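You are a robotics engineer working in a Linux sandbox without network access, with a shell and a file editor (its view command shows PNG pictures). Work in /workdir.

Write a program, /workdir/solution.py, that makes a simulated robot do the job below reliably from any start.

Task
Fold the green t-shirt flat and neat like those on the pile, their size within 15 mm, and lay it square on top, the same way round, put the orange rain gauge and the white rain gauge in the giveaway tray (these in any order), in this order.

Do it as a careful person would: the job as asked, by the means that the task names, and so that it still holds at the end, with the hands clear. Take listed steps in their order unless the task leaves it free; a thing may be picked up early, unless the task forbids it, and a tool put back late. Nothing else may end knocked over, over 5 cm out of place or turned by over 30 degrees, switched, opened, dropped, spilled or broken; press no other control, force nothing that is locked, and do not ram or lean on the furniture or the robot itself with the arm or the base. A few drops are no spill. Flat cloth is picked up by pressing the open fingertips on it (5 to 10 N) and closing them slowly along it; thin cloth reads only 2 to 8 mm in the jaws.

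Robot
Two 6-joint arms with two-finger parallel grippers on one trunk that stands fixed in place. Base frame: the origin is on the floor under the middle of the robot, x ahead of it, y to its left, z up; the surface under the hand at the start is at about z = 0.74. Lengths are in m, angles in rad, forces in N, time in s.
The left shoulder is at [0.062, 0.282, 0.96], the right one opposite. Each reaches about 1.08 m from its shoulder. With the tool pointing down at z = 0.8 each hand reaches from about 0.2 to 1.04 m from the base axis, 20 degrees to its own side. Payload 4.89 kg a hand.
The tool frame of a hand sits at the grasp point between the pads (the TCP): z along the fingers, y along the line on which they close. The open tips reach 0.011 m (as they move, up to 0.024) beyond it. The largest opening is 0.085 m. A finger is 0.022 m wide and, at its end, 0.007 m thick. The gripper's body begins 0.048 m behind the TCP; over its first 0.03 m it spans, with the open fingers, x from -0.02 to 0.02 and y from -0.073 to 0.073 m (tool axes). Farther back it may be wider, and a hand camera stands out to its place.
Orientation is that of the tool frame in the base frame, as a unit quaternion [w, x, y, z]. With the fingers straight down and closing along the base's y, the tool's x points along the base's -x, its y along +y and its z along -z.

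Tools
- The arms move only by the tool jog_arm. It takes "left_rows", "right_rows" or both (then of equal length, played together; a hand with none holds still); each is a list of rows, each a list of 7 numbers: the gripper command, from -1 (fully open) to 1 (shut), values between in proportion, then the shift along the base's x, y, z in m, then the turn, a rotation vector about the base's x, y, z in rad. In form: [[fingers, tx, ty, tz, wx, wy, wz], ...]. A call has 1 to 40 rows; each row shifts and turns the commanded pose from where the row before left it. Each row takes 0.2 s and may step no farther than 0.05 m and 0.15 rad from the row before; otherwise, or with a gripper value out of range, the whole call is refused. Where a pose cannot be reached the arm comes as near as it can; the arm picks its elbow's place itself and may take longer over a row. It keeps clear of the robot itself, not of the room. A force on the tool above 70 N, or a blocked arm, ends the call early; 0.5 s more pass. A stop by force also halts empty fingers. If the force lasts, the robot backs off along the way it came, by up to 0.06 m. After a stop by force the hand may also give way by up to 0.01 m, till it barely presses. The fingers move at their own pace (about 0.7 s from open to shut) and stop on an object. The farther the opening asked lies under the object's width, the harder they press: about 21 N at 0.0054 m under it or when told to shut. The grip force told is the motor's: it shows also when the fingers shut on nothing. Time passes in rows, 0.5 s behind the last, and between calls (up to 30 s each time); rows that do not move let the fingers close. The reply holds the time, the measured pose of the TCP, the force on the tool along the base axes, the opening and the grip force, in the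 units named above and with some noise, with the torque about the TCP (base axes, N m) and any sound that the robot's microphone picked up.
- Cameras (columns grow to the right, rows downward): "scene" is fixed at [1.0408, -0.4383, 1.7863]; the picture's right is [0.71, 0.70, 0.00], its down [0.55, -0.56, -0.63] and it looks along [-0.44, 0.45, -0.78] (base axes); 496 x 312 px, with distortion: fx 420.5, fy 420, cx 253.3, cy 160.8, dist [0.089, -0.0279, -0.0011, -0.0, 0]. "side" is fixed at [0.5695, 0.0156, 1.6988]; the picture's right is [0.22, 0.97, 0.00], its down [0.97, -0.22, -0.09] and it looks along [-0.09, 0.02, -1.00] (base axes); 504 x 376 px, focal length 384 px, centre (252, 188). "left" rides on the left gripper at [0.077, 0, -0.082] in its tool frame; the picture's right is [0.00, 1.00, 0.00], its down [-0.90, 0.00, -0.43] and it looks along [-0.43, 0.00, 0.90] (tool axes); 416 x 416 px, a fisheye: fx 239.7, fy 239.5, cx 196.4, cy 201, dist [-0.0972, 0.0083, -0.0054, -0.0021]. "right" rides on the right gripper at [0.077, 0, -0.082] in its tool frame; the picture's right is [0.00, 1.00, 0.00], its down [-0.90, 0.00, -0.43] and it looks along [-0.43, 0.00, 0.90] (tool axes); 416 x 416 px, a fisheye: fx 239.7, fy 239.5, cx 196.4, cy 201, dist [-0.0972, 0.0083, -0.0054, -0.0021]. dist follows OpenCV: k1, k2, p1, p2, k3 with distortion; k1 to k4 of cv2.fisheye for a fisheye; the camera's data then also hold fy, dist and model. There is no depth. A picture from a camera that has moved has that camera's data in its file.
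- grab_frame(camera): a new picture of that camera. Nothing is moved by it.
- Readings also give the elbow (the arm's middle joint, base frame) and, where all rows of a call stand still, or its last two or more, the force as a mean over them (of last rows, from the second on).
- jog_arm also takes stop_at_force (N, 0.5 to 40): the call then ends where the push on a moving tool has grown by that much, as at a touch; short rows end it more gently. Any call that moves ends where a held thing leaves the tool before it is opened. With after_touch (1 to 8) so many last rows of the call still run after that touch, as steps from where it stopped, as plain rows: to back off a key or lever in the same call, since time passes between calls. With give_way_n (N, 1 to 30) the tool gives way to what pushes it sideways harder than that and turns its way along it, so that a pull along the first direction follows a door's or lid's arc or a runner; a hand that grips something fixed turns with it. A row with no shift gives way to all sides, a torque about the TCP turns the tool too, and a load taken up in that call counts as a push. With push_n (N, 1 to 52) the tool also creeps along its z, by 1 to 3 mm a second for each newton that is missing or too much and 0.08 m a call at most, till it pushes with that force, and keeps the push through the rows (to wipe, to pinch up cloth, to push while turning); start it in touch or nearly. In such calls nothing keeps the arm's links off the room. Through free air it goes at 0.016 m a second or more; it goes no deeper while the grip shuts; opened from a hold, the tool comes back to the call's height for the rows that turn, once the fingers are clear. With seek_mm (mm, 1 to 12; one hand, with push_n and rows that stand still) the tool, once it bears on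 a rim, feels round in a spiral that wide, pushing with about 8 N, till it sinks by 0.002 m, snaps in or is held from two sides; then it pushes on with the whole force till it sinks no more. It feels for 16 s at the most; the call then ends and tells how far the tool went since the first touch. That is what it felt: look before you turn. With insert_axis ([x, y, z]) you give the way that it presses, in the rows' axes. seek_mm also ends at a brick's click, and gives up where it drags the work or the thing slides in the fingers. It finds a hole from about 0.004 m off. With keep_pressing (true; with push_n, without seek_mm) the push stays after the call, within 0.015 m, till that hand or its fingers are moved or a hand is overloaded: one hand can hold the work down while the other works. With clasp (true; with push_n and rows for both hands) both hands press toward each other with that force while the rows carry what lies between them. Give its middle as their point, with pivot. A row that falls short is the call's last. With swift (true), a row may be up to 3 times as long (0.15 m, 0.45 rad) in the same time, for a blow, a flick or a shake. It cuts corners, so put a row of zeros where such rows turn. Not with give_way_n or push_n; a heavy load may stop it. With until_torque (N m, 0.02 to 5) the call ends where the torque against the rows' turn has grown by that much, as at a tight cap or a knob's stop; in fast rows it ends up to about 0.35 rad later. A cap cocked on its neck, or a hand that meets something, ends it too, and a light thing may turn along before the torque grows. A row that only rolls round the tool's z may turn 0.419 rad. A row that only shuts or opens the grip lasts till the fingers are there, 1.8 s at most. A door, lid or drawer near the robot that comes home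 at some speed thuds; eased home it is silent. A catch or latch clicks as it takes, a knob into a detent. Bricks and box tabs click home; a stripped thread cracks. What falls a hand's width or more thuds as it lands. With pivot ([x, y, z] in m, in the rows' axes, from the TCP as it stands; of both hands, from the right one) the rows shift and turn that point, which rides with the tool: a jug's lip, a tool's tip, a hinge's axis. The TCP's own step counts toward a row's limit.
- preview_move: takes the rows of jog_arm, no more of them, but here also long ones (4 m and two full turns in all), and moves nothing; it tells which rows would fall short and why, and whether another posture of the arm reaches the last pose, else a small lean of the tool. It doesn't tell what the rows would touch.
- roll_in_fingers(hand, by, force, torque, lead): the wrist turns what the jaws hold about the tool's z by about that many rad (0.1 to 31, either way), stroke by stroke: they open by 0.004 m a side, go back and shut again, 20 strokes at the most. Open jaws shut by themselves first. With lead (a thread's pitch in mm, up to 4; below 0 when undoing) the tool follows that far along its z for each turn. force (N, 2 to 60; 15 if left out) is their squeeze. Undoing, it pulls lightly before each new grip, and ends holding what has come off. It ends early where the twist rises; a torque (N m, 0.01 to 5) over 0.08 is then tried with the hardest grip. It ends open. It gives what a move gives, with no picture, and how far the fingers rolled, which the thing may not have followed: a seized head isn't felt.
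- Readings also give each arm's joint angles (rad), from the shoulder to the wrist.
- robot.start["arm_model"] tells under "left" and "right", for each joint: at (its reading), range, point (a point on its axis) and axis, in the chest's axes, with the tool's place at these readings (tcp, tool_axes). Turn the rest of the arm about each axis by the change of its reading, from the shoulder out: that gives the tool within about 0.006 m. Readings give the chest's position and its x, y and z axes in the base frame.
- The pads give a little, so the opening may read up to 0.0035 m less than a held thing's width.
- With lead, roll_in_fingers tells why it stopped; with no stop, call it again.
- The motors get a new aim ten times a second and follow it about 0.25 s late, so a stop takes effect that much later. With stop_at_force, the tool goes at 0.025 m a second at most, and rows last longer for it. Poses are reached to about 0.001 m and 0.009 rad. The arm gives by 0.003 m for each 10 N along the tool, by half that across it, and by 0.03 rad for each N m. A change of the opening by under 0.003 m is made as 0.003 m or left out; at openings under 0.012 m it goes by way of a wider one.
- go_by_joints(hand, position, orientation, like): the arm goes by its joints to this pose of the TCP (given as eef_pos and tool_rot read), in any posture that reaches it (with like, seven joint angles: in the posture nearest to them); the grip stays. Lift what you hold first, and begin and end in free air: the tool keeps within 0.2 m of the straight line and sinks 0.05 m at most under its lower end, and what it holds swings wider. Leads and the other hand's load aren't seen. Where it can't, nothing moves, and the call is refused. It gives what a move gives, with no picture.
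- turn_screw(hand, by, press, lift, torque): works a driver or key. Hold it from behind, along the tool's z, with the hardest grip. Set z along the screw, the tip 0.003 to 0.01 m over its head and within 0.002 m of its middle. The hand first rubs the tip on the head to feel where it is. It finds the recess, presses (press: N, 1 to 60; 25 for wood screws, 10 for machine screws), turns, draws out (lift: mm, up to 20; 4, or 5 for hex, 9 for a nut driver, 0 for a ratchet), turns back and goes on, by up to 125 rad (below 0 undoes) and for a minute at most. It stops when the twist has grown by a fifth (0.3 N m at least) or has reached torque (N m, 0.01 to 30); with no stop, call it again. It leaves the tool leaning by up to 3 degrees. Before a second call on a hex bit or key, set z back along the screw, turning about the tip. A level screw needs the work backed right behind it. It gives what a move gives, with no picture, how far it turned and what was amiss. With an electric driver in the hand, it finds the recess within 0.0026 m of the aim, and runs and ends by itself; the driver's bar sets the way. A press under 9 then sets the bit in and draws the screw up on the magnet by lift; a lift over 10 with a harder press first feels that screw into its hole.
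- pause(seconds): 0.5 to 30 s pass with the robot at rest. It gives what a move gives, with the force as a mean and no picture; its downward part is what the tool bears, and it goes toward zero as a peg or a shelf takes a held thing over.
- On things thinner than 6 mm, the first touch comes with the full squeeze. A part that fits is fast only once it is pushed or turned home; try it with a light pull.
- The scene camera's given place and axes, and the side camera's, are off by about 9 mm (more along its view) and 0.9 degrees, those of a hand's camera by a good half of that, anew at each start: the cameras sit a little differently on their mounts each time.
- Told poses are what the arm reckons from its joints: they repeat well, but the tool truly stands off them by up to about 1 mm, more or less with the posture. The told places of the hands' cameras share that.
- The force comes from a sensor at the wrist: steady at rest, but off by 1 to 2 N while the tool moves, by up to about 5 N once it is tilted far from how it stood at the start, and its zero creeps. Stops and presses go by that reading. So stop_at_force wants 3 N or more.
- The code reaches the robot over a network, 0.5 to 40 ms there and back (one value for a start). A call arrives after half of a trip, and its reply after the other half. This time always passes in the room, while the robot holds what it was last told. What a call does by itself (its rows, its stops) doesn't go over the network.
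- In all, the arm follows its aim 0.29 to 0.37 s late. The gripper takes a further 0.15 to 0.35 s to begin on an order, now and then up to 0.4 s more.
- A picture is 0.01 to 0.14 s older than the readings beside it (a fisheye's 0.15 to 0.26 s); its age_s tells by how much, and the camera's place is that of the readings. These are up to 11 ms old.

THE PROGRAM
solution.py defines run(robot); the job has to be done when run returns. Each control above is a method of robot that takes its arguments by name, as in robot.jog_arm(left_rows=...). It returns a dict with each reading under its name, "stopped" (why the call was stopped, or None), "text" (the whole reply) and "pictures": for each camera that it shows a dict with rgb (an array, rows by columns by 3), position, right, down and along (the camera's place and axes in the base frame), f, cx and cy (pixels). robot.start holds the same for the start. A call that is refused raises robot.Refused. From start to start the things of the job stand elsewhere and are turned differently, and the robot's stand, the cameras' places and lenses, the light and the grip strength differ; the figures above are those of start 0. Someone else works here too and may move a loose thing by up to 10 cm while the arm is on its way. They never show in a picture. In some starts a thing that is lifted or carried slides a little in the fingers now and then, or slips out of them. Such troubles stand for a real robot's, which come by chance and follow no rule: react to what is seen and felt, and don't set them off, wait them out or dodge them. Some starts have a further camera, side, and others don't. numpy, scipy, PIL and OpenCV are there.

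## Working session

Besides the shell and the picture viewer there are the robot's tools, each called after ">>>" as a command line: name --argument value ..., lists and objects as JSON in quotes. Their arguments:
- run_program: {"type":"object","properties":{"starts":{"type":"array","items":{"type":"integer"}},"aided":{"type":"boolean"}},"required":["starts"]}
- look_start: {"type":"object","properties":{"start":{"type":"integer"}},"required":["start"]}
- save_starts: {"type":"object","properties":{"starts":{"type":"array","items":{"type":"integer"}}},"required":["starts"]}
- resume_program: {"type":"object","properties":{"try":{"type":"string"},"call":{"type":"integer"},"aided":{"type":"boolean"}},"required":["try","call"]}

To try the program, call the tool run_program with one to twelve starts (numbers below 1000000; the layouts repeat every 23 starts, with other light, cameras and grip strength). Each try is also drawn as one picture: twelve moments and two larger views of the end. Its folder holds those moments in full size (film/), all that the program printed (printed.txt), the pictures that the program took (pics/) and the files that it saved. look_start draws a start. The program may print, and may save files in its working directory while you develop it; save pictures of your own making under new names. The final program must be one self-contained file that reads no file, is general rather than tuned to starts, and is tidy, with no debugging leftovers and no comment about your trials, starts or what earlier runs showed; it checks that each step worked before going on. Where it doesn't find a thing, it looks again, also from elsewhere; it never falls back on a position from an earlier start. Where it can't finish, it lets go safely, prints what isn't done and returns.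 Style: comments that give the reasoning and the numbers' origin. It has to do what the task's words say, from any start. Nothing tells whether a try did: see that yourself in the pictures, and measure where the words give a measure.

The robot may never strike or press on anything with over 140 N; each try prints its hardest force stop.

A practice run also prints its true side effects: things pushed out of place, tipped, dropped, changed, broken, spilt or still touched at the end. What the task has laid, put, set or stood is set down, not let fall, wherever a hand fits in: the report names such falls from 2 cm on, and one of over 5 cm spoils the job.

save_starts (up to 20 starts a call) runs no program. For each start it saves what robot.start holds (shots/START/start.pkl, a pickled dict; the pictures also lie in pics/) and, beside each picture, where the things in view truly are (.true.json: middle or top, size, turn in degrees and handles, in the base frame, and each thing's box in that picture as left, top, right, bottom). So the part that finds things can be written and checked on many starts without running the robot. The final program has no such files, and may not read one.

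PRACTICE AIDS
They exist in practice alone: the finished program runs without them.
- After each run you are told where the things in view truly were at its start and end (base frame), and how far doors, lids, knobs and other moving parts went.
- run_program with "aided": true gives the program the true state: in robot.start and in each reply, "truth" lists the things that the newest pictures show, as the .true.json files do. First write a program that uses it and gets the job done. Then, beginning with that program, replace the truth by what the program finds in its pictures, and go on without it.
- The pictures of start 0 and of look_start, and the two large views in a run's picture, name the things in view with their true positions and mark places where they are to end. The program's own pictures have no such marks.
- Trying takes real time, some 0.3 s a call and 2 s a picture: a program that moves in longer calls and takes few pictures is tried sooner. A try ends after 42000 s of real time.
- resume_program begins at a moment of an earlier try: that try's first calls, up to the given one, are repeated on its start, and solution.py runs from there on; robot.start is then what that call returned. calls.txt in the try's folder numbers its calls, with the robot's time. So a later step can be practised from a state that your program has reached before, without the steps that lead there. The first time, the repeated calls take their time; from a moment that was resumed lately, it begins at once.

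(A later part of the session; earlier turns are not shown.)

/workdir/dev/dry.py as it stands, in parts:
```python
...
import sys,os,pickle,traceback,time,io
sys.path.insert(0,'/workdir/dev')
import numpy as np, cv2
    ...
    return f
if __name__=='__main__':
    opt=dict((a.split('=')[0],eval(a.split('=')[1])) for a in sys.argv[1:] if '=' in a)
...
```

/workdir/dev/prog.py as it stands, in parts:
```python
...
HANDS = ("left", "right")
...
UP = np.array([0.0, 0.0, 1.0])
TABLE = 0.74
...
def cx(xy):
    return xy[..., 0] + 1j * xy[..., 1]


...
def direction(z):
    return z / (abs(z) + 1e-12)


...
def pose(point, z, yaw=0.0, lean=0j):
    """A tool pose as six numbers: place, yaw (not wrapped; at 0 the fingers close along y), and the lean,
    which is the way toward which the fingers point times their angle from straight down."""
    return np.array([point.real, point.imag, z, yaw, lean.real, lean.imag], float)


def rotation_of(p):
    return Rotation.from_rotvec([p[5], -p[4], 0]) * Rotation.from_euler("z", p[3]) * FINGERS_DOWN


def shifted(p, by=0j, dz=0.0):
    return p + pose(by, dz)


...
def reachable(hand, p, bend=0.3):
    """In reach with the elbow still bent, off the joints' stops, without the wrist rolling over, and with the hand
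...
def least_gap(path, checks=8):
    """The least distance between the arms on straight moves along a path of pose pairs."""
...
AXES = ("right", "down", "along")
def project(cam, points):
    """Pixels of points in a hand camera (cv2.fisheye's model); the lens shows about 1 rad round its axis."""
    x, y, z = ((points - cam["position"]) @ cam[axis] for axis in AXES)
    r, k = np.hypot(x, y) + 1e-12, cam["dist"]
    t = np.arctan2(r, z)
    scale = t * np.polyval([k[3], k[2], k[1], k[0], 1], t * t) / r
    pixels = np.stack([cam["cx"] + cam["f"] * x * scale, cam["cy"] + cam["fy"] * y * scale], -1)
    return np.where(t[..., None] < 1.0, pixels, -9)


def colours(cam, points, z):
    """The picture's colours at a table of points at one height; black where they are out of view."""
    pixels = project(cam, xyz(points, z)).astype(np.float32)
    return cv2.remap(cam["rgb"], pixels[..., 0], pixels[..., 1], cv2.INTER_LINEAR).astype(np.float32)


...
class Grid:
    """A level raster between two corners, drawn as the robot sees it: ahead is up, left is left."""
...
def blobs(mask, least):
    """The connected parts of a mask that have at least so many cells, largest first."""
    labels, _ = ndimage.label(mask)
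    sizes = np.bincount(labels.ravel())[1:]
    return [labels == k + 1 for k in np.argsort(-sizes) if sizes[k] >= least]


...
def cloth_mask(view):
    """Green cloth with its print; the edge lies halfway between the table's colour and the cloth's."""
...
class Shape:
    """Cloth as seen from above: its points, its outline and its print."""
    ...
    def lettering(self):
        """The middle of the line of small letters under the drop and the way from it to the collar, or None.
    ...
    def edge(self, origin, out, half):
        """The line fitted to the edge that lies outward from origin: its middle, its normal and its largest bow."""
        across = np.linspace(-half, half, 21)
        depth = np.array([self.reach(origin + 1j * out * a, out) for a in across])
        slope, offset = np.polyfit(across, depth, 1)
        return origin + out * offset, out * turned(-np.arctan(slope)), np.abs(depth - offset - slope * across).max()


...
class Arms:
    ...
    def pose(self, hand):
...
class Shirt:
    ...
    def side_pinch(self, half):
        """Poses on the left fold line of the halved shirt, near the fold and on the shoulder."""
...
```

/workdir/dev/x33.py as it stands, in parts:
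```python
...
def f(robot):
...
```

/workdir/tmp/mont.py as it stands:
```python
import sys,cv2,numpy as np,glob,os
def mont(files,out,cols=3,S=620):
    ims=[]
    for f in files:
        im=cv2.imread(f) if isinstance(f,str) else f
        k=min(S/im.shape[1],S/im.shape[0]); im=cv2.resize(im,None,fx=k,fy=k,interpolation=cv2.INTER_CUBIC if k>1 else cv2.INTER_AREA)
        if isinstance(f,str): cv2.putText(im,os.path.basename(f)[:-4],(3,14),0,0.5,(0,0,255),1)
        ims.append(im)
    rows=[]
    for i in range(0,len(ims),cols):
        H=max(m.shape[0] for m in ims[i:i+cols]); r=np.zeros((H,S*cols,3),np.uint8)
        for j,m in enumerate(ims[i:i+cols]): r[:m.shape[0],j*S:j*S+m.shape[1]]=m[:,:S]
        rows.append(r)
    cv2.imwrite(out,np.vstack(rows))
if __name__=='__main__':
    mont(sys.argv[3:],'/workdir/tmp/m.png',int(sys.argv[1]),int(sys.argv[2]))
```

View /workdir/tmp/m.png

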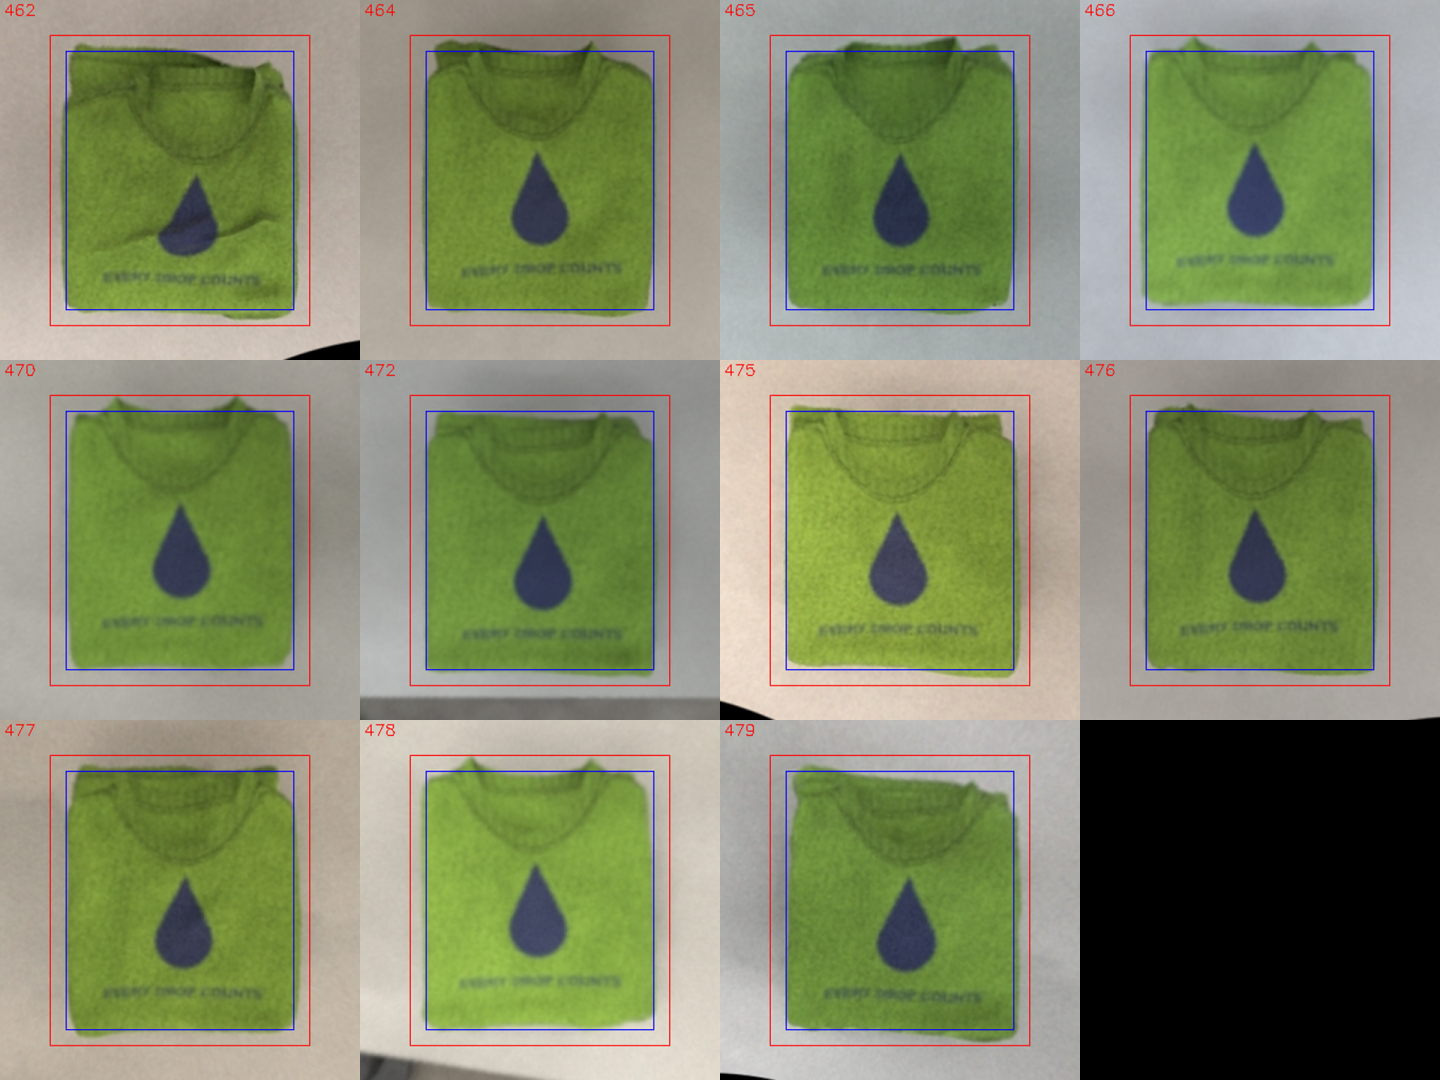

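View /workdir/runs/055_start467/film.png

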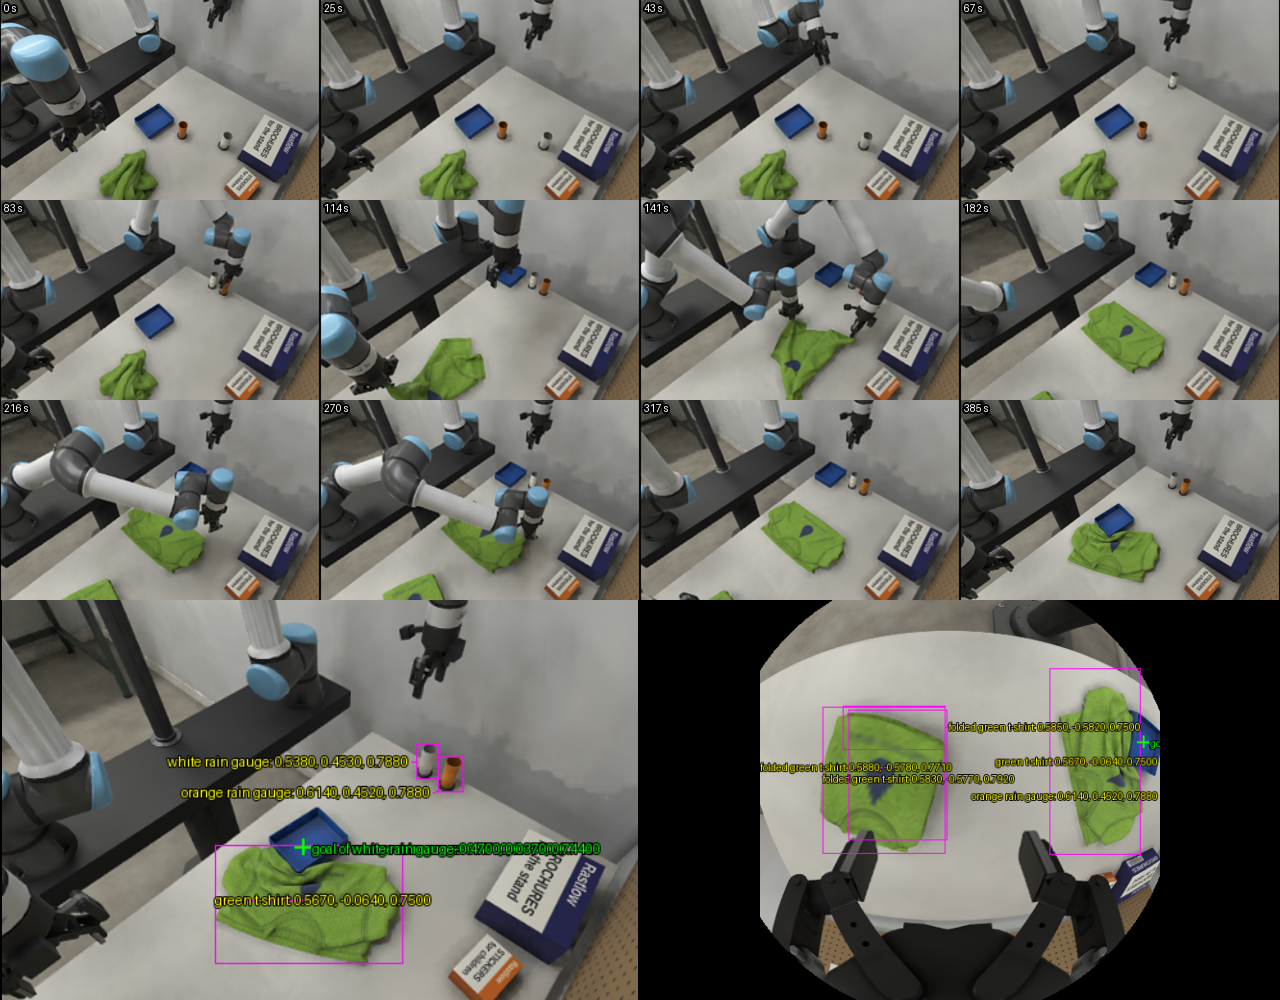

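```bash
cd /workdir && cat dev/x33.py && cat dev/dry.py && cat > tmp/r467.py <<'E'
import sys,json,cv2,numpy as np
sys.path.insert(0,'/workdir/dev')
from prog import *
np.set_printoptions(precision=3,suppress=True)
def load(f):
    c=json.load(open(f[:-3]+'json')); c.update({k:np.array(c[k],float) for k in('position',*AXES)}); c['rgb']=cv2.imread(f)[:,:,::-1].copy(); return c
def tool(c):
    R=np.array([c[k] for k in AXES]).T@np.array([[0,1,0],[-.9016,0,-.4327],[-.4327,0,.9016]]); r=Rotation.from_matrix(R); f=r.apply(UP); lean=np.arccos(-f[2])*direction(cx(f))
    yaw=-(rotation_of(pose(0j,0,0,lean)).inv()*r).as_rotvec()[2]; p=c['position']-r.apply([.077,0,-.082]); return pose(cx(p),p[2],yaw,lean)
if __name__=='__main__':
  for n in (168,215,267):
    cam=load('/workdir/runs/055_start467/pics/%d_right.png'%n); g=Grid(0.22-0.25j,0.95+0.35j,0.0015); v=colours(cam,g.points,TABLE+.004); s=Shape(g,v,blobs(cloth_mask(v),1)[0])
    sh=Shirt.__new__(Shirt); m=s.lettering(); fold,out,bow=s.edge(m[0],-m[1],0.11); half=(fold,-out,0.245); P=sh.side_pinch(half); print(half,P)
    now={'left':pose(0.5+0.42j,1.04),'right':tool(cam)}; goals={h:shifted(p,dz=0.08) for h,p in P.items()}; print(now)
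    for plan in [[goals]]+[[{h:goals[h]},goals] for h in goals]:
        path=[now]+[{**now,**st} for st in plan]; print(list(plan[0]),'%.3f fine %.3f'%(least_gap(path),least_gap(path,60)))
    for h in HANDS: print(h,[int(reachable(h,now[h]+k*(goals[h]-now[h]),0.1)) for k in np.linspace(0,1,21)])
E
python tmp/r467.py
```

```text
from x31 import *
import json
def steps(hold,half,pile,pile_way,o):
    fold,way,length=half; span=hold.line+o.get('stretch',0.008)*direction(hold.line); own,left=span/way,1j*pile_way; T=o.get('tilt',0.2); T0=o.get('lift',T); S=o.get('shift',0)
    middle=pile+pile_way*(((hold.middle-fold)/way).real-length/2+0.003)
    def over(across,height,slope,tilt=0.0,lean=0.0,s=0):
        line=pile_way*complex(own.real,own.imag*np.cos(slope))
        return hold.at(middle+across*left+(s-tilt*height)*pile_way,line*np.cos(tilt)*turned(tilt*o.get('yaw',1)),PILE_TOP+height,abs(span)*np.sin(tilt)-own.imag*np.sin(slope),-lean*left)
    lifted=hold.middle-1j*o.get('peel',0.2)*way,span,PILE_TOP+0.39
    beside=middle+0.2*left-0.25*T*pile_way,own*pile_way,lifted[2]
    carry=[hold.at(hold.middle-0.03j*way,span,TABLE+0.08),hold.at(*lifted,0.15*T0),*hold.swung(lifted,beside,0.2*T0),over(0.197,0.32,1.57,T,s=S)]
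    there=[over(0.077,0.26,1.7,T,s=S),over(-0.003,0.2,1.9,T/2,s=S),over(-0.063,0.17,2,s=S),over(-0.187,0.185,2,s=S)]
    back=[over(-0.11,0.14,1.57,s=S),over(-0.05,0.085,0.9,lean=0.3,s=S/2),over(0.04,0.047,0.3,lean=0.55),over(0.09,0.022,0,lean=0.55)]
    return carry,there,back
def f(robot):
    Q=json.load(open('/workdir/tmp/queue.json')); o=Q.pop(0); json.dump(Q,open('/workdir/tmp/queue.json','w')); print('VARIANT',o)
    a,t,p,sh=state(robot,*{102:('030_start102',127),111:('030_start111',180)}[start_no()]); half=sh.halved(sh.seen); fold,way,length=half
    pts=[fold+way*(al+0.5j*PILE_SIZE.imag) for al in (0.014+0.002j+complex(*o.get('l',(0,0))),length-0.045+0.008j+complex(*o.get('r',(0,0))))]
    poses=plan_pinch({h:(q,1j*way) for h,q in zip(HANDS,pts)},TABLE+2*PLY-o.get('deep',0),np.angle(1/way),-0.35j)
    hold=Hold(sh.pinch(poses,o.get('open',0.054))); print('WIDTH',a.width('left'),a.width('right'),poses); rel(a,'pinch')
    carry,there,back=steps(hold,half,p.middle,p.way,o)
    a.move(*carry,STILL,speed=o.get('speed',0.3),swift=True); rel(a,'hang',('scene','side'))
    a.move(*there,speed=0.2); rel(a,'far',('scene','side'))
    a.move(*back[:-1],{**back[-1],'speed':0.09},speed=0.15); sh.release(opening=0.03); a.travel({'left':t.rest('left')}); G.opt['oblique']=o.get('pat',0); o.get('pat') and sh.pat_down(); sh.flaw()
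"""Dry run: a stand-in robot that only follows rows, and stubbed perception. Catches typos, unreachable poses and near misses."""
import sys,os,pickle,traceback,time,io
sys.path.insert(0,'/workdir/dev')
import numpy as np, cv2
from scipy.spatial.transform import Rotation as R
import prog as P
from prog import *
EDGE={0:(.4,.6),1:(.3,.5),2:(.55,.45),3:(.4,.5),4:(.4,.5),5:(.6,.55),6:(.25,.55),7:(.3,.5),8:(.2,.5),9:(.35,.55),10:(.2,.8),11:(.4,.6),12:(.45,.45),13:(.4,.6),14:(.25,.45),15:(.4,.6),16:(.25,.65),17:(.25,.45),18:(.25,.65),19:(.65,.45),20:(.6,.8),21:(.35,.55),22:(.55,.45)}
LAY=pickle.load(open('/workdir/dev/layouts.pkl','rb'))
def thing(T,name):
    t=[t for t in T if t['name']==name and 'centre' in t]
    return max(t,key=lambda t:t['centre'][2]) if t else None
HEAP=pickle.load(open('/workdir/dev/heap.pkl','rb'))
def where():
    return '>'.join('%s:%d'%(f.name,f.lineno) for f in traceback.extract_stack() if 'prog.py' in f.filename and f.name not in('run','attempt','fold','play','move','until','<lambda>','fold_onto_pile'))
class Fake:
    class Refused(Exception): pass
    def __init__(s,S,opt):
        s.start=pickle.load(open(f'/workdir/shots/{S}/start.pkl','rb')); s.s=dict(s.start); T=LAY[S%23]; s.near,s.left=EDGE[S%23]; s.opt=opt
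        c=lambda n:complex(*thing(T,n)['centre'][:2])
        s.g={k:c(k+' rain gauge') for k in GAUGES}; s.tray=[c('giveaway tray'),turned(np.radians(thing(T,'giveaway tray')['yaw']))]; s.tray0=list(s.tray)
        s.pile=[c('folded green t-shirt'),turned(np.radians(thing(T,'folded green t-shirt')['yaw']+90))]; s.pile0=list(s.pile); s.heap=c('green t-shirt'); s.hw=direction(complex(*thing(T,'green t-shirt')['neck'][:2])-s.heap)
        s.held=None; s.notes={}; s.calls=0; s.pics=0; s.stage='heap'; s.arms=None
    def note(s,k,v):
        if k not in s.notes or v<s.notes[k][0]: s.notes[k]=(round(float(v),3),where())
    def jog_arm(s,**k):
        s.s=dict(s.s); s.calls+=1; H=[h for h in HANDS if h+'_rows' in k]; n=len(k[H[0]+'_rows']); m=3 if k.get('swift') else 1
        assert 1<=n<=40
        for i in range(n):
            old={h:Arms.pose(type('o',(),{'state':s.s}),h) for h in HANDS}
            for h in H:
                row=k[h+'_rows'][i]; p=np.array(s.s[h+'_eef_pos']); w,x,y,z=s.s[h+'_tool_rot']; r=R.from_quat([x,y,z,w])
                assert np.linalg.norm(row[1:4])<=0.05*m and np.linalg.norm(row[4:])<=0.15*m,(row,where())
                p=p+row[1:4]; r=R.from_rotvec(row[4:])*r; x,y,z,w=r.as_quat(); s.s[h+'_eef_pos']=p.tolist(); s.s[h+'_tool_rot']=[w,x,y,z]
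                q=Arms.pose(type('o',(),{'state':s.s}),h); f=posture(h,q)
                if f is None: s.note('unreach',-1)
                else:
                    j=f[0]; o=s.s[h+'_joint angles']; s.s[h+'_joint angles']=[j[0],j[1],0,*j[2:]]
                    lim=min((j-JOINT_LOW).min(),(JOINT_HIGH-j).min())
                    if lim<0: s.note('limit',lim)
                    B=limbs(h,q); g=gap(B[HAND_BALLS],np.vstack([B[UPPER_ARM_BALLS],BEAM]))
                    if g<0.015: s.note('self',g)
                    if abs(j[5]-o[6])>2: s.note('rollover',-1)
                wd=(1-row[0])/2*0.085
                if h=='left':
                    if wd>0.02: s.held=None
                    elif s.held is None and q[2]<0.84:
                        for c in GAUGES:
                            if abs(s.g[c]-cx(q))<0.01: s.held=c
                        if q[2]>0.774 and q[2]<0.782 and inside(cx(q),*s.tray,TRAY_SIZE+0.01+0.01j): s.held='tray'
                    if s.held in GAUGES: s.g[s.held]=cx(q); wd=0.04
                    if s.held=='tray': t=turned(q[3]-old[h][3]); s.tray=[cx(q)+(s.tray[0]-cx(old[h]))*t,s.tray[1]*t]
                if h=='right' and k.get('push_n'): t=turned(q[3]-old[h][3]); s.pile=[cx(q)+(s.pile[0]-cx(old[h]))*t,s.pile[1]*t]
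                s.s[h+'_grip_width']=max(0.005,wd)
            now={h:Arms.pose(type('o',(),{'state':s.s}),h) for h in HANDS}
            if all(posture(h,now[h]) for h in HANDS):
                L={h:limbs(h,now[h]) for h in HANDS}; g=gap(L['left'],L['right'])
                if g<0.025: s.note('gap',g)
                for h in H:
                    B=L[h]; w=where()
                    for c in GAUGES:
                        own=h=='left' and ('carry_gauge' in w or 'let_go' in w) and abs(s.g[c]-cx(now[h]))<0.02
                        g=gap(B,np.array([[*xyz(s.g[c],z),0.021] for z in(0.77,0.815)]))
                        if not own and g<0.012: s.note('gauge',g)
                    top=B[:,2]-B[:,3]
                    if not('slide_tray' in w or 'let_go' in w or 'carry_gauge' in w):
                        near=inside(cx(B),*s.tray,TRAY_SIZE+0.04+0.04j)
                        if near.any() and top[near].min()<0.785: s.note('tray',top[near].min()-0.78)
                    if not any(x in w for x in('push_to','lay_on_pile','pat_down')):
                        near=inside(cx(B),*s.pile,PILE_SIZE+0.04+0.04j)
                        if near.any() and top[near].min()<0.81: s.note('pile',top[near].min()-0.802)
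                    if top[3:].min()<0.75: s.note('table',top[3:].min()-0.74)
                    box=(B[:,0]+B[:,3]>s.near+0.56)&(B[:,1]+B[:,3]>s.left-0.56)
                    if box.any() and top[box].min()<0.89: s.note('box',top[box].min())
                    if (B[:,1]+B[:,3]).max()>s.left+0.2: s.note('wall',s.left+0.25-(B[:,1]+B[:,3]).max())
                if s.held in GAUGES:
                    o=[v for c,v in s.g.items() if c!=s.held][0]
                    if abs(o-s.g[s.held])<0.056: s.note('gg',abs(o-s.g[s.held])-0.048)
                    if now['left'][2]<GAUGE_GRIP+0.04 and inside(s.g[s.held],*s.tray,TRAY_SIZE+0.05+0.05j) and not inside(s.g[s.held],*s.tray,TRAY_SIZE-0.06-0.06j): s.note('g-tray',-1)
                if s.held=='tray':
                    for c in GAUGES:
                        if inside(s.g[c],*s.tray,TRAY_SIZE+0.052+0.052j): s.note('tray-g',-1)
                    if s.stage=='heap' and inside(s.heap+0.13*turned(np.arange(20)),*s.tray,TRAY_SIZE).any(): s.note('tray-heap',-1)
        s.s['clock']+=0.2*n+0.5; s.s['stopped']=None
        return s.s
    def grab_frame(s,camera):
        s.pics+=1; return {'pictures':{camera:dict(position=np.zeros(3),right=np.eye(3)[0],down=np.eye(3)[1],along=np.eye(3)[2])}}
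ORIG={k:getattr(Shirt,k) for k in dir(Shirt) if not k.startswith('__')}; CAL=Arms.calibrate; NP=P.next_push; REL=Setback.__init__
def go(S,**opt):
    f=Fake(S,opt); log=[]
    def tinit(t,arms):
        t.arms=arms; f.arms=arms; t.overview(0.48,1.25); t.near,t.left=f.near+opt.get('dn',0),f.left+opt.get('dl',0); t.cams=t.overview(t.near+0.33,1.2); t.far=t.near+0.55; t.corner=complex(max(t.near,0.29),t.left)
    Table.__init__=tinit
    P.tray_load=lambda cam,m,w:{c:g+0.024*turned(np.arange(20)) for c,g in f.g.items() if inside(g,m,w,TRAY_SIZE)}
    P.find_gauge=lambda cam,c,places:f.g[c] if np.abs(places-f.g[c]).min()<0.01 else None
    P.find_tray=lambda cam,grid:tuple(f.tray)
    def search(p,cam): p.middle,p.way=f.pile; f.P=p
    Pile.search=search; Pile.hides=None
    def fd(cam,near,z):
        p=f.P
        if 'push_to' in where(): f.pile=[p.middle,p.way]
        return f.pile[0]+f.pile[1]*p.mark[0],f.pile[1]*p.mark[1]
    P.find_drop=fd
    def cal(a,hand,point,z,find):
        n=f.pics; CAL(a,hand,point,z,lambda c,p:None); n=f.pics-n
        if n<7: f.note('cal'+hand,n)
        return point if n>=5 else None
    Arms.calibrate=cal
    def tips(): return [cx(advanced(f.arms.pose(h),TIPS)) for h in HANDS]
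    clip=lambda t,lo,hi:PATTERN.real.clip(-t,0)+1j*PATTERN.imag.clip(lo,hi)
    def release(sh,*a,**k):
        w=where(); l,r=tips()
        if 'shake_out' in w and not a and 'put_down' not in w:
            way=turned(np.angle(r-l)-np.angle(mirrored(SLEEVE_TIP-HEM_CORNER,-1)))*turned(opt.get('skew',0)); f.stage='flat'; f.at=(l+r)/2-way*np.conj(SLEEVE_TIP+HEM_CORNER)/2+0.012j*way,way
            if opt.pop('hem',0): f.stage='hem'
        if 'lay_by_hem' in w: way=direction(f.last-(l+r)/2); f.stage='flat'; f.at=(l+r)/2+0.46*way,way
        if 'fold_half' in w: way=direction(l-r)/1j; f.stage='half'; f.at=(l+r)/2+0.235*way,way
        if 'put_down' in w: f.stage='heap'; f.heap=(l if a[0]==['left'] else r)+0.15j
        if 'lay_on_pile' in w and 'put_down' not in w: f.stage='done'
        ORIG['release'](sh,*a,**k)
    Shirt.release=release
    def dd(sh,hold,start,*a,**k): f.last=start; ORIG['drag_down'](sh,hold,start,*a,**k)
    Shirt.drag_down=dd
    def shape(sh,cam):
        L=None; fr=sys._getframe(1)
        if fr.f_code.co_name=='lay_by_diagonal':
            if 'start' not in fr.f_locals: Z=sh.spot+np.array([0,-0.3j+0.08,-0.3j-0.1])+opt.get('tail',0)
            else: Z=sh.spot-0.085-0.14j+clip(1,-1,0.15)*np.exp(-2.7j)
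        elif f.stage in('heap','done'): Z=f.heap+HEAP*f.hw
        elif f.stage in('flat','hem'): o,w=f.at; Z=o+w*PATTERN; L=(o+w*LETTERING,w) if f.stage=='flat' else None
        else: o,w=f.at; Z=o+w*clip(0.24,-1,1); L=o+w*LETTERING,w
        g=sh.grid; im=np.full((*g.points.shape,3),128,'u1'); cv2.fillPoly(im,[np.moveaxis(g.index(Z),0,-1)[:,::-1].astype('i4')],(100,160,40))
        s=Shape(g,im.astype('f4'),im[...,0]==100); s.shows_print=not(fr.f_code.co_name=='lay_by_diagonal' and 'start' in fr.f_locals and opt.pop('again',0)); s.lettering=lambda:L
        if opt.get('v'): print(f.stage,np.round(getattr(f,'at',0),2),np.round(s.middle,2),np.round(tips(),2),file=sys.stderr)
        return s
    Shirt.shape=shape
    def flaw(sh):
        sh.pile.picture(); sh.pile.mark=(-0.023+0j,1,0.82); log.append('pile %.2f %.2f %.2f -> %.2f %.2f %.2f'%(*vec(f.pile0[0]),np.angle(f.pile0[1]),*vec(f.pile[0]),np.angle(f.pile[1])))
        return 'test' if opt.pop('flaw',0) else None
    Shirt.flaw=flaw
    def np_(a,b):
        r=NP(a,b)
        if r and sys._getframe(1).f_code.co_name=='push_to': f.pushes.append('%s%.2f/%.1f'%('W' if r[1] else 'n',abs(r[2][0]-a[0]),max(abs(cx(q['right'][4:])) for q in r[0][1:-1])))
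        return r
    P.next_push=np_; f.pushes=[]
    def sb(e,*a): log.append('SETBACK %s @%s'%(a[0],where())); REL(e,*a)
    Setback.__init__=sb
    out=io.StringIO(); so=sys.stdout; sys.stdout=out; t=time.time()
    try: run(f)
    except Exception: log.append(traceback.format_exc()[-700:])
    sys.stdout=so
    ok=all(inside(f.g[c],*f.tray,TRAY_SIZE-0.06-0.06j) for c in GAUGES) and abs(f.tray[0]-f.tray0[0])<0.02 and abs(f.pile[0]-f.pile0[0])<0.02 and f.stage=='done'
    print(S,f.near,'OK' if ok else 'FAIL','t=%d calls=%d pics=%d cpu=%d'%(f.s['clock'],f.calls,f.pics,time.time()-t),'end %.3f %.2f'%(abs(f.pile[0]-f.pile0[0]),np.angle(f.pile[1]/f.pile0[1])),' '.join(f.pushes),*log[:4],sep=' | ')
    for k,v in f.notes.items(): print('      ',k,*v)
    return f
if __name__=='__main__':
    opt=dict((a.split('=')[0],eval(a.split('=')[1])) for a in sys.argv[1:] if '=' in a)
    for S in [int(x) for x in sys.argv[1:] if '=' not in x] or range(23): go(S,**opt)Traceback (most recent call last):
  File "/workdir/tmp/r467.py", line 13, in <module>
    sh=Shirt.__new__(Shirt); m=s.lettering(); fold,out,bow=s.edge(m[0],-m[1],0.11); half=(fold,-out,0.245); P=sh.side_pinch(half); print(half,P)
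                                                                  ~^^^
TypeError: 'NoneType' object is not subscriptable
```

```bash
cd /workdir && cat > tmp/hist.py <<'E'
import sys,glob,os; sys.path.insert(0,'/workdir/tmp')
from r467 import *
from mont import mont
V=[]; x0=float(sys.argv[3])
for f in sorted(glob.glob('/workdir/runs/%s/pics/*_right.png'%sys.argv[1])):
    if int(os.path.basename(f)[:3])<int(sys.argv[2]): continue
    c=load(f); g=Grid(x0-0.1-0.6j,x0+0.65+0.3j,0.003); v=np.clip(colours(c,g.points,TABLE),0,255).astype('u1')[:,:,::-1].copy(); cv2.putText(v,os.path.basename(f)[:3],(3,14),0,0.5,(0,0,255),1); V.append(v)
mont(V,'/workdir/tmp/m2.png',7,270)
E
python tmp/hist.py 055_start462 105 0.55
```

```text
(no output)
```

View /workdir/tmp/m2.png

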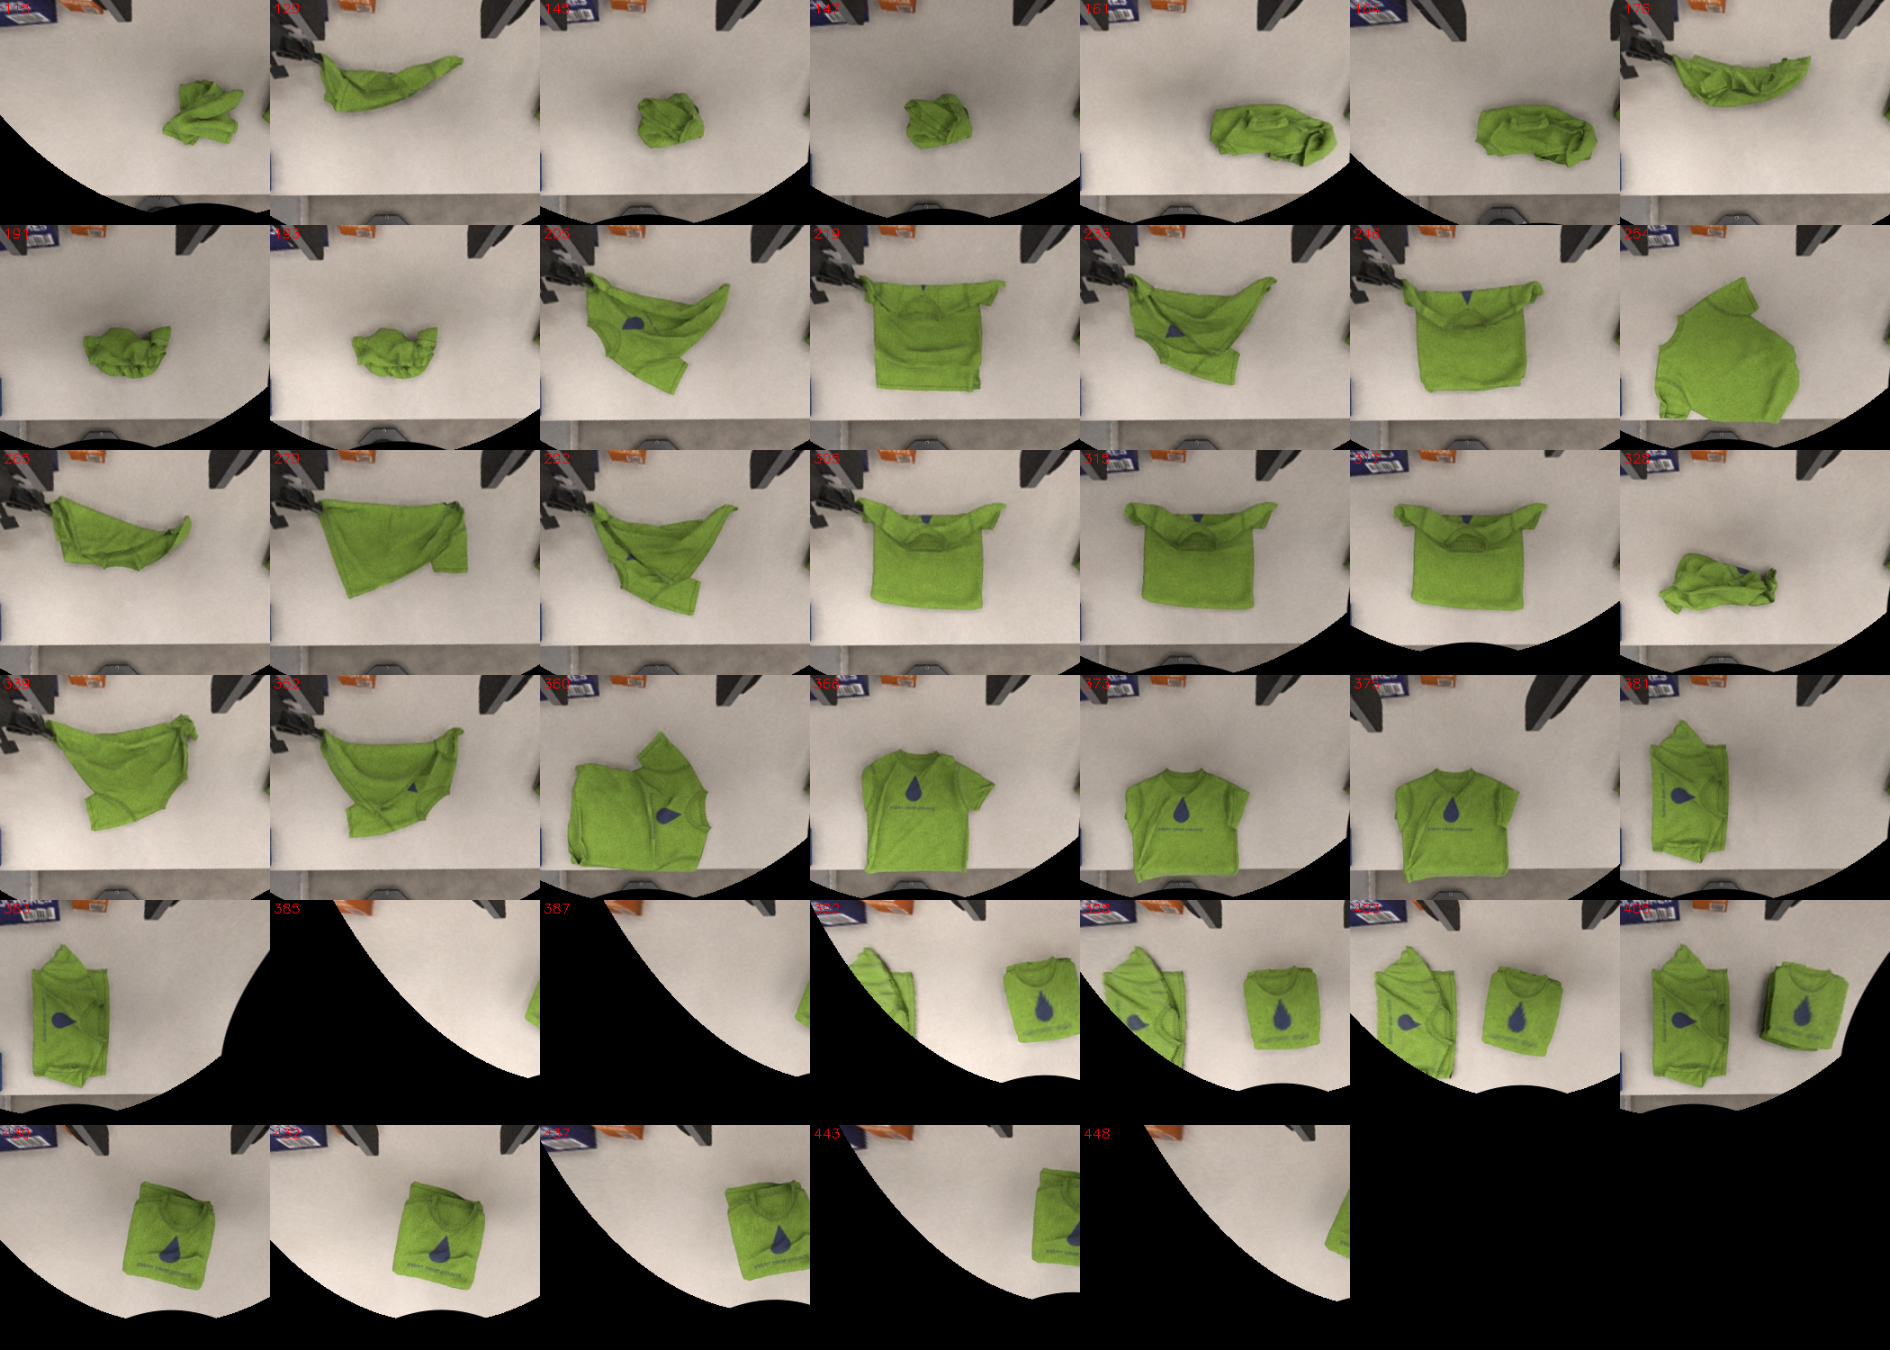

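```bash
cd /workdir && python tmp/hist.py 055_start467 140 0.3 && python - <<'E'
import sys,glob; sys.path.insert(0,'tmp')
from r467 import *
for f in sorted(glob.glob('runs/055_start467/pics/*_right.png'))[-26:]: print(f[-13:],tool(load(f)))
E
sed -n '105,160p' runs/055_start467/calls.txt | awk '{printf "%s:%s%s ",$1,$2,substr($4,1,1)}'
```

```text
142_right.png [ 0.558 -0.001  1.129  0.006 -0.001 -0.002]
144_right.png [ 0.638 -0.583  1.059  0.005 -0.006 -0.001]
146_right.png [ 0.638 -0.583  1.06   0.005 -0.005 -0.001]
152_right.png [ 0.642 -0.492  1.059  0.002 -0.     0.001]
158_right.png [ 0.656 -0.421  1.059  0.001 -0.005 -0.002]
168_right.png [ 0.658 -0.417  1.059  0.01  -0.002  0.007]
182_right.png [ 0.657 -0.418  1.059  0.009  0.004 -0.002]
188_right.png [ 0.627 -0.582  1.059  0.003 -0.002 -0.006]
190_right.png [ 0.567  0.016  1.129  0.    -0.005  0.004]
192_right.png [ 0.628 -0.581  1.06   0.    -0.006  0.003]
194_right.png [ 0.63  -0.581  1.059  0.     0.    -0.004]
200_right.png [ 0.63  -0.49   1.059  0.006 -0.004 -0.002]
206_right.png [ 0.647 -0.399  1.059  0.005 -0.001  0.002]
215_right.png [ 0.648 -0.395  1.059  0.01  -0.002  0.001]
229_right.png [ 0.648 -0.396  1.06   0.002 -0.005 -0.005]
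234_right.png [ 0.643 -0.489  1.06   0.006  0.001  0.003]
240_right.png [ 0.637 -0.583  1.059  0.007 -0.004 -0.   ]
242_right.png [ 0.567  0.016  1.129 -0.002 -0.005  0.003]
244_right.png [ 0.637 -0.584  1.059  0.007 -0.002  0.001]
246_right.png [ 0.638 -0.583  1.059  0.007 -0.001  0.   ]
252_right.png [ 0.641 -0.491  1.059  0.005 -0.002  0.001]
257_right.png [ 0.656 -0.419  1.06   0.003 -0.002 -0.001]
267_right.png [ 0.657 -0.415  1.059  0.003 -0.003 -0.005]
280_right.png [ 0.657 -0.416  1.059  0.002 -0.006  0.   ]
285_right.png [ 0.626 -0.581  1.059 -0.003 -0.002  0.003]
287_right.png [ 0.625 -0.578  1.059  0.006 -0.002  0.003]
105:133.6g 106:140.9j 107:144.7j 108:146.5j 109:151.1j 110:153.2j 111:155.0j 112:155.0g 113:162.7j 114:166.1j 115:170.2j 116:172.2j 117:174.1j 118:174.1g 119:176.5j 120:176.5g 121:177.9j 122:178.0g 123:180.0j 124:181.9j 125:183.5j 126:185.4j 127:185.4g 128:187.6j 129:189.3j 130:190.9j 131:192.8j 132:192.8g 133:195.1j 134:196.7j 135:197.9j 136:198.9j 137:201.0j 138:201.8j 139:202.7j 140:204.1j 141:204.1g 142:208.3j 143:210.5j 144:213.4j 145:214.3j 146:216.1j 147:217.3j 148:218.4j 149:219.4j 150:221.6j 151:222.5j 152:223.3j 153:224.8j 154:224.8g 155:227.2j 156:229.5j 157:231.1j 158:233.2j 159:233.2g 160:235.4j 
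```

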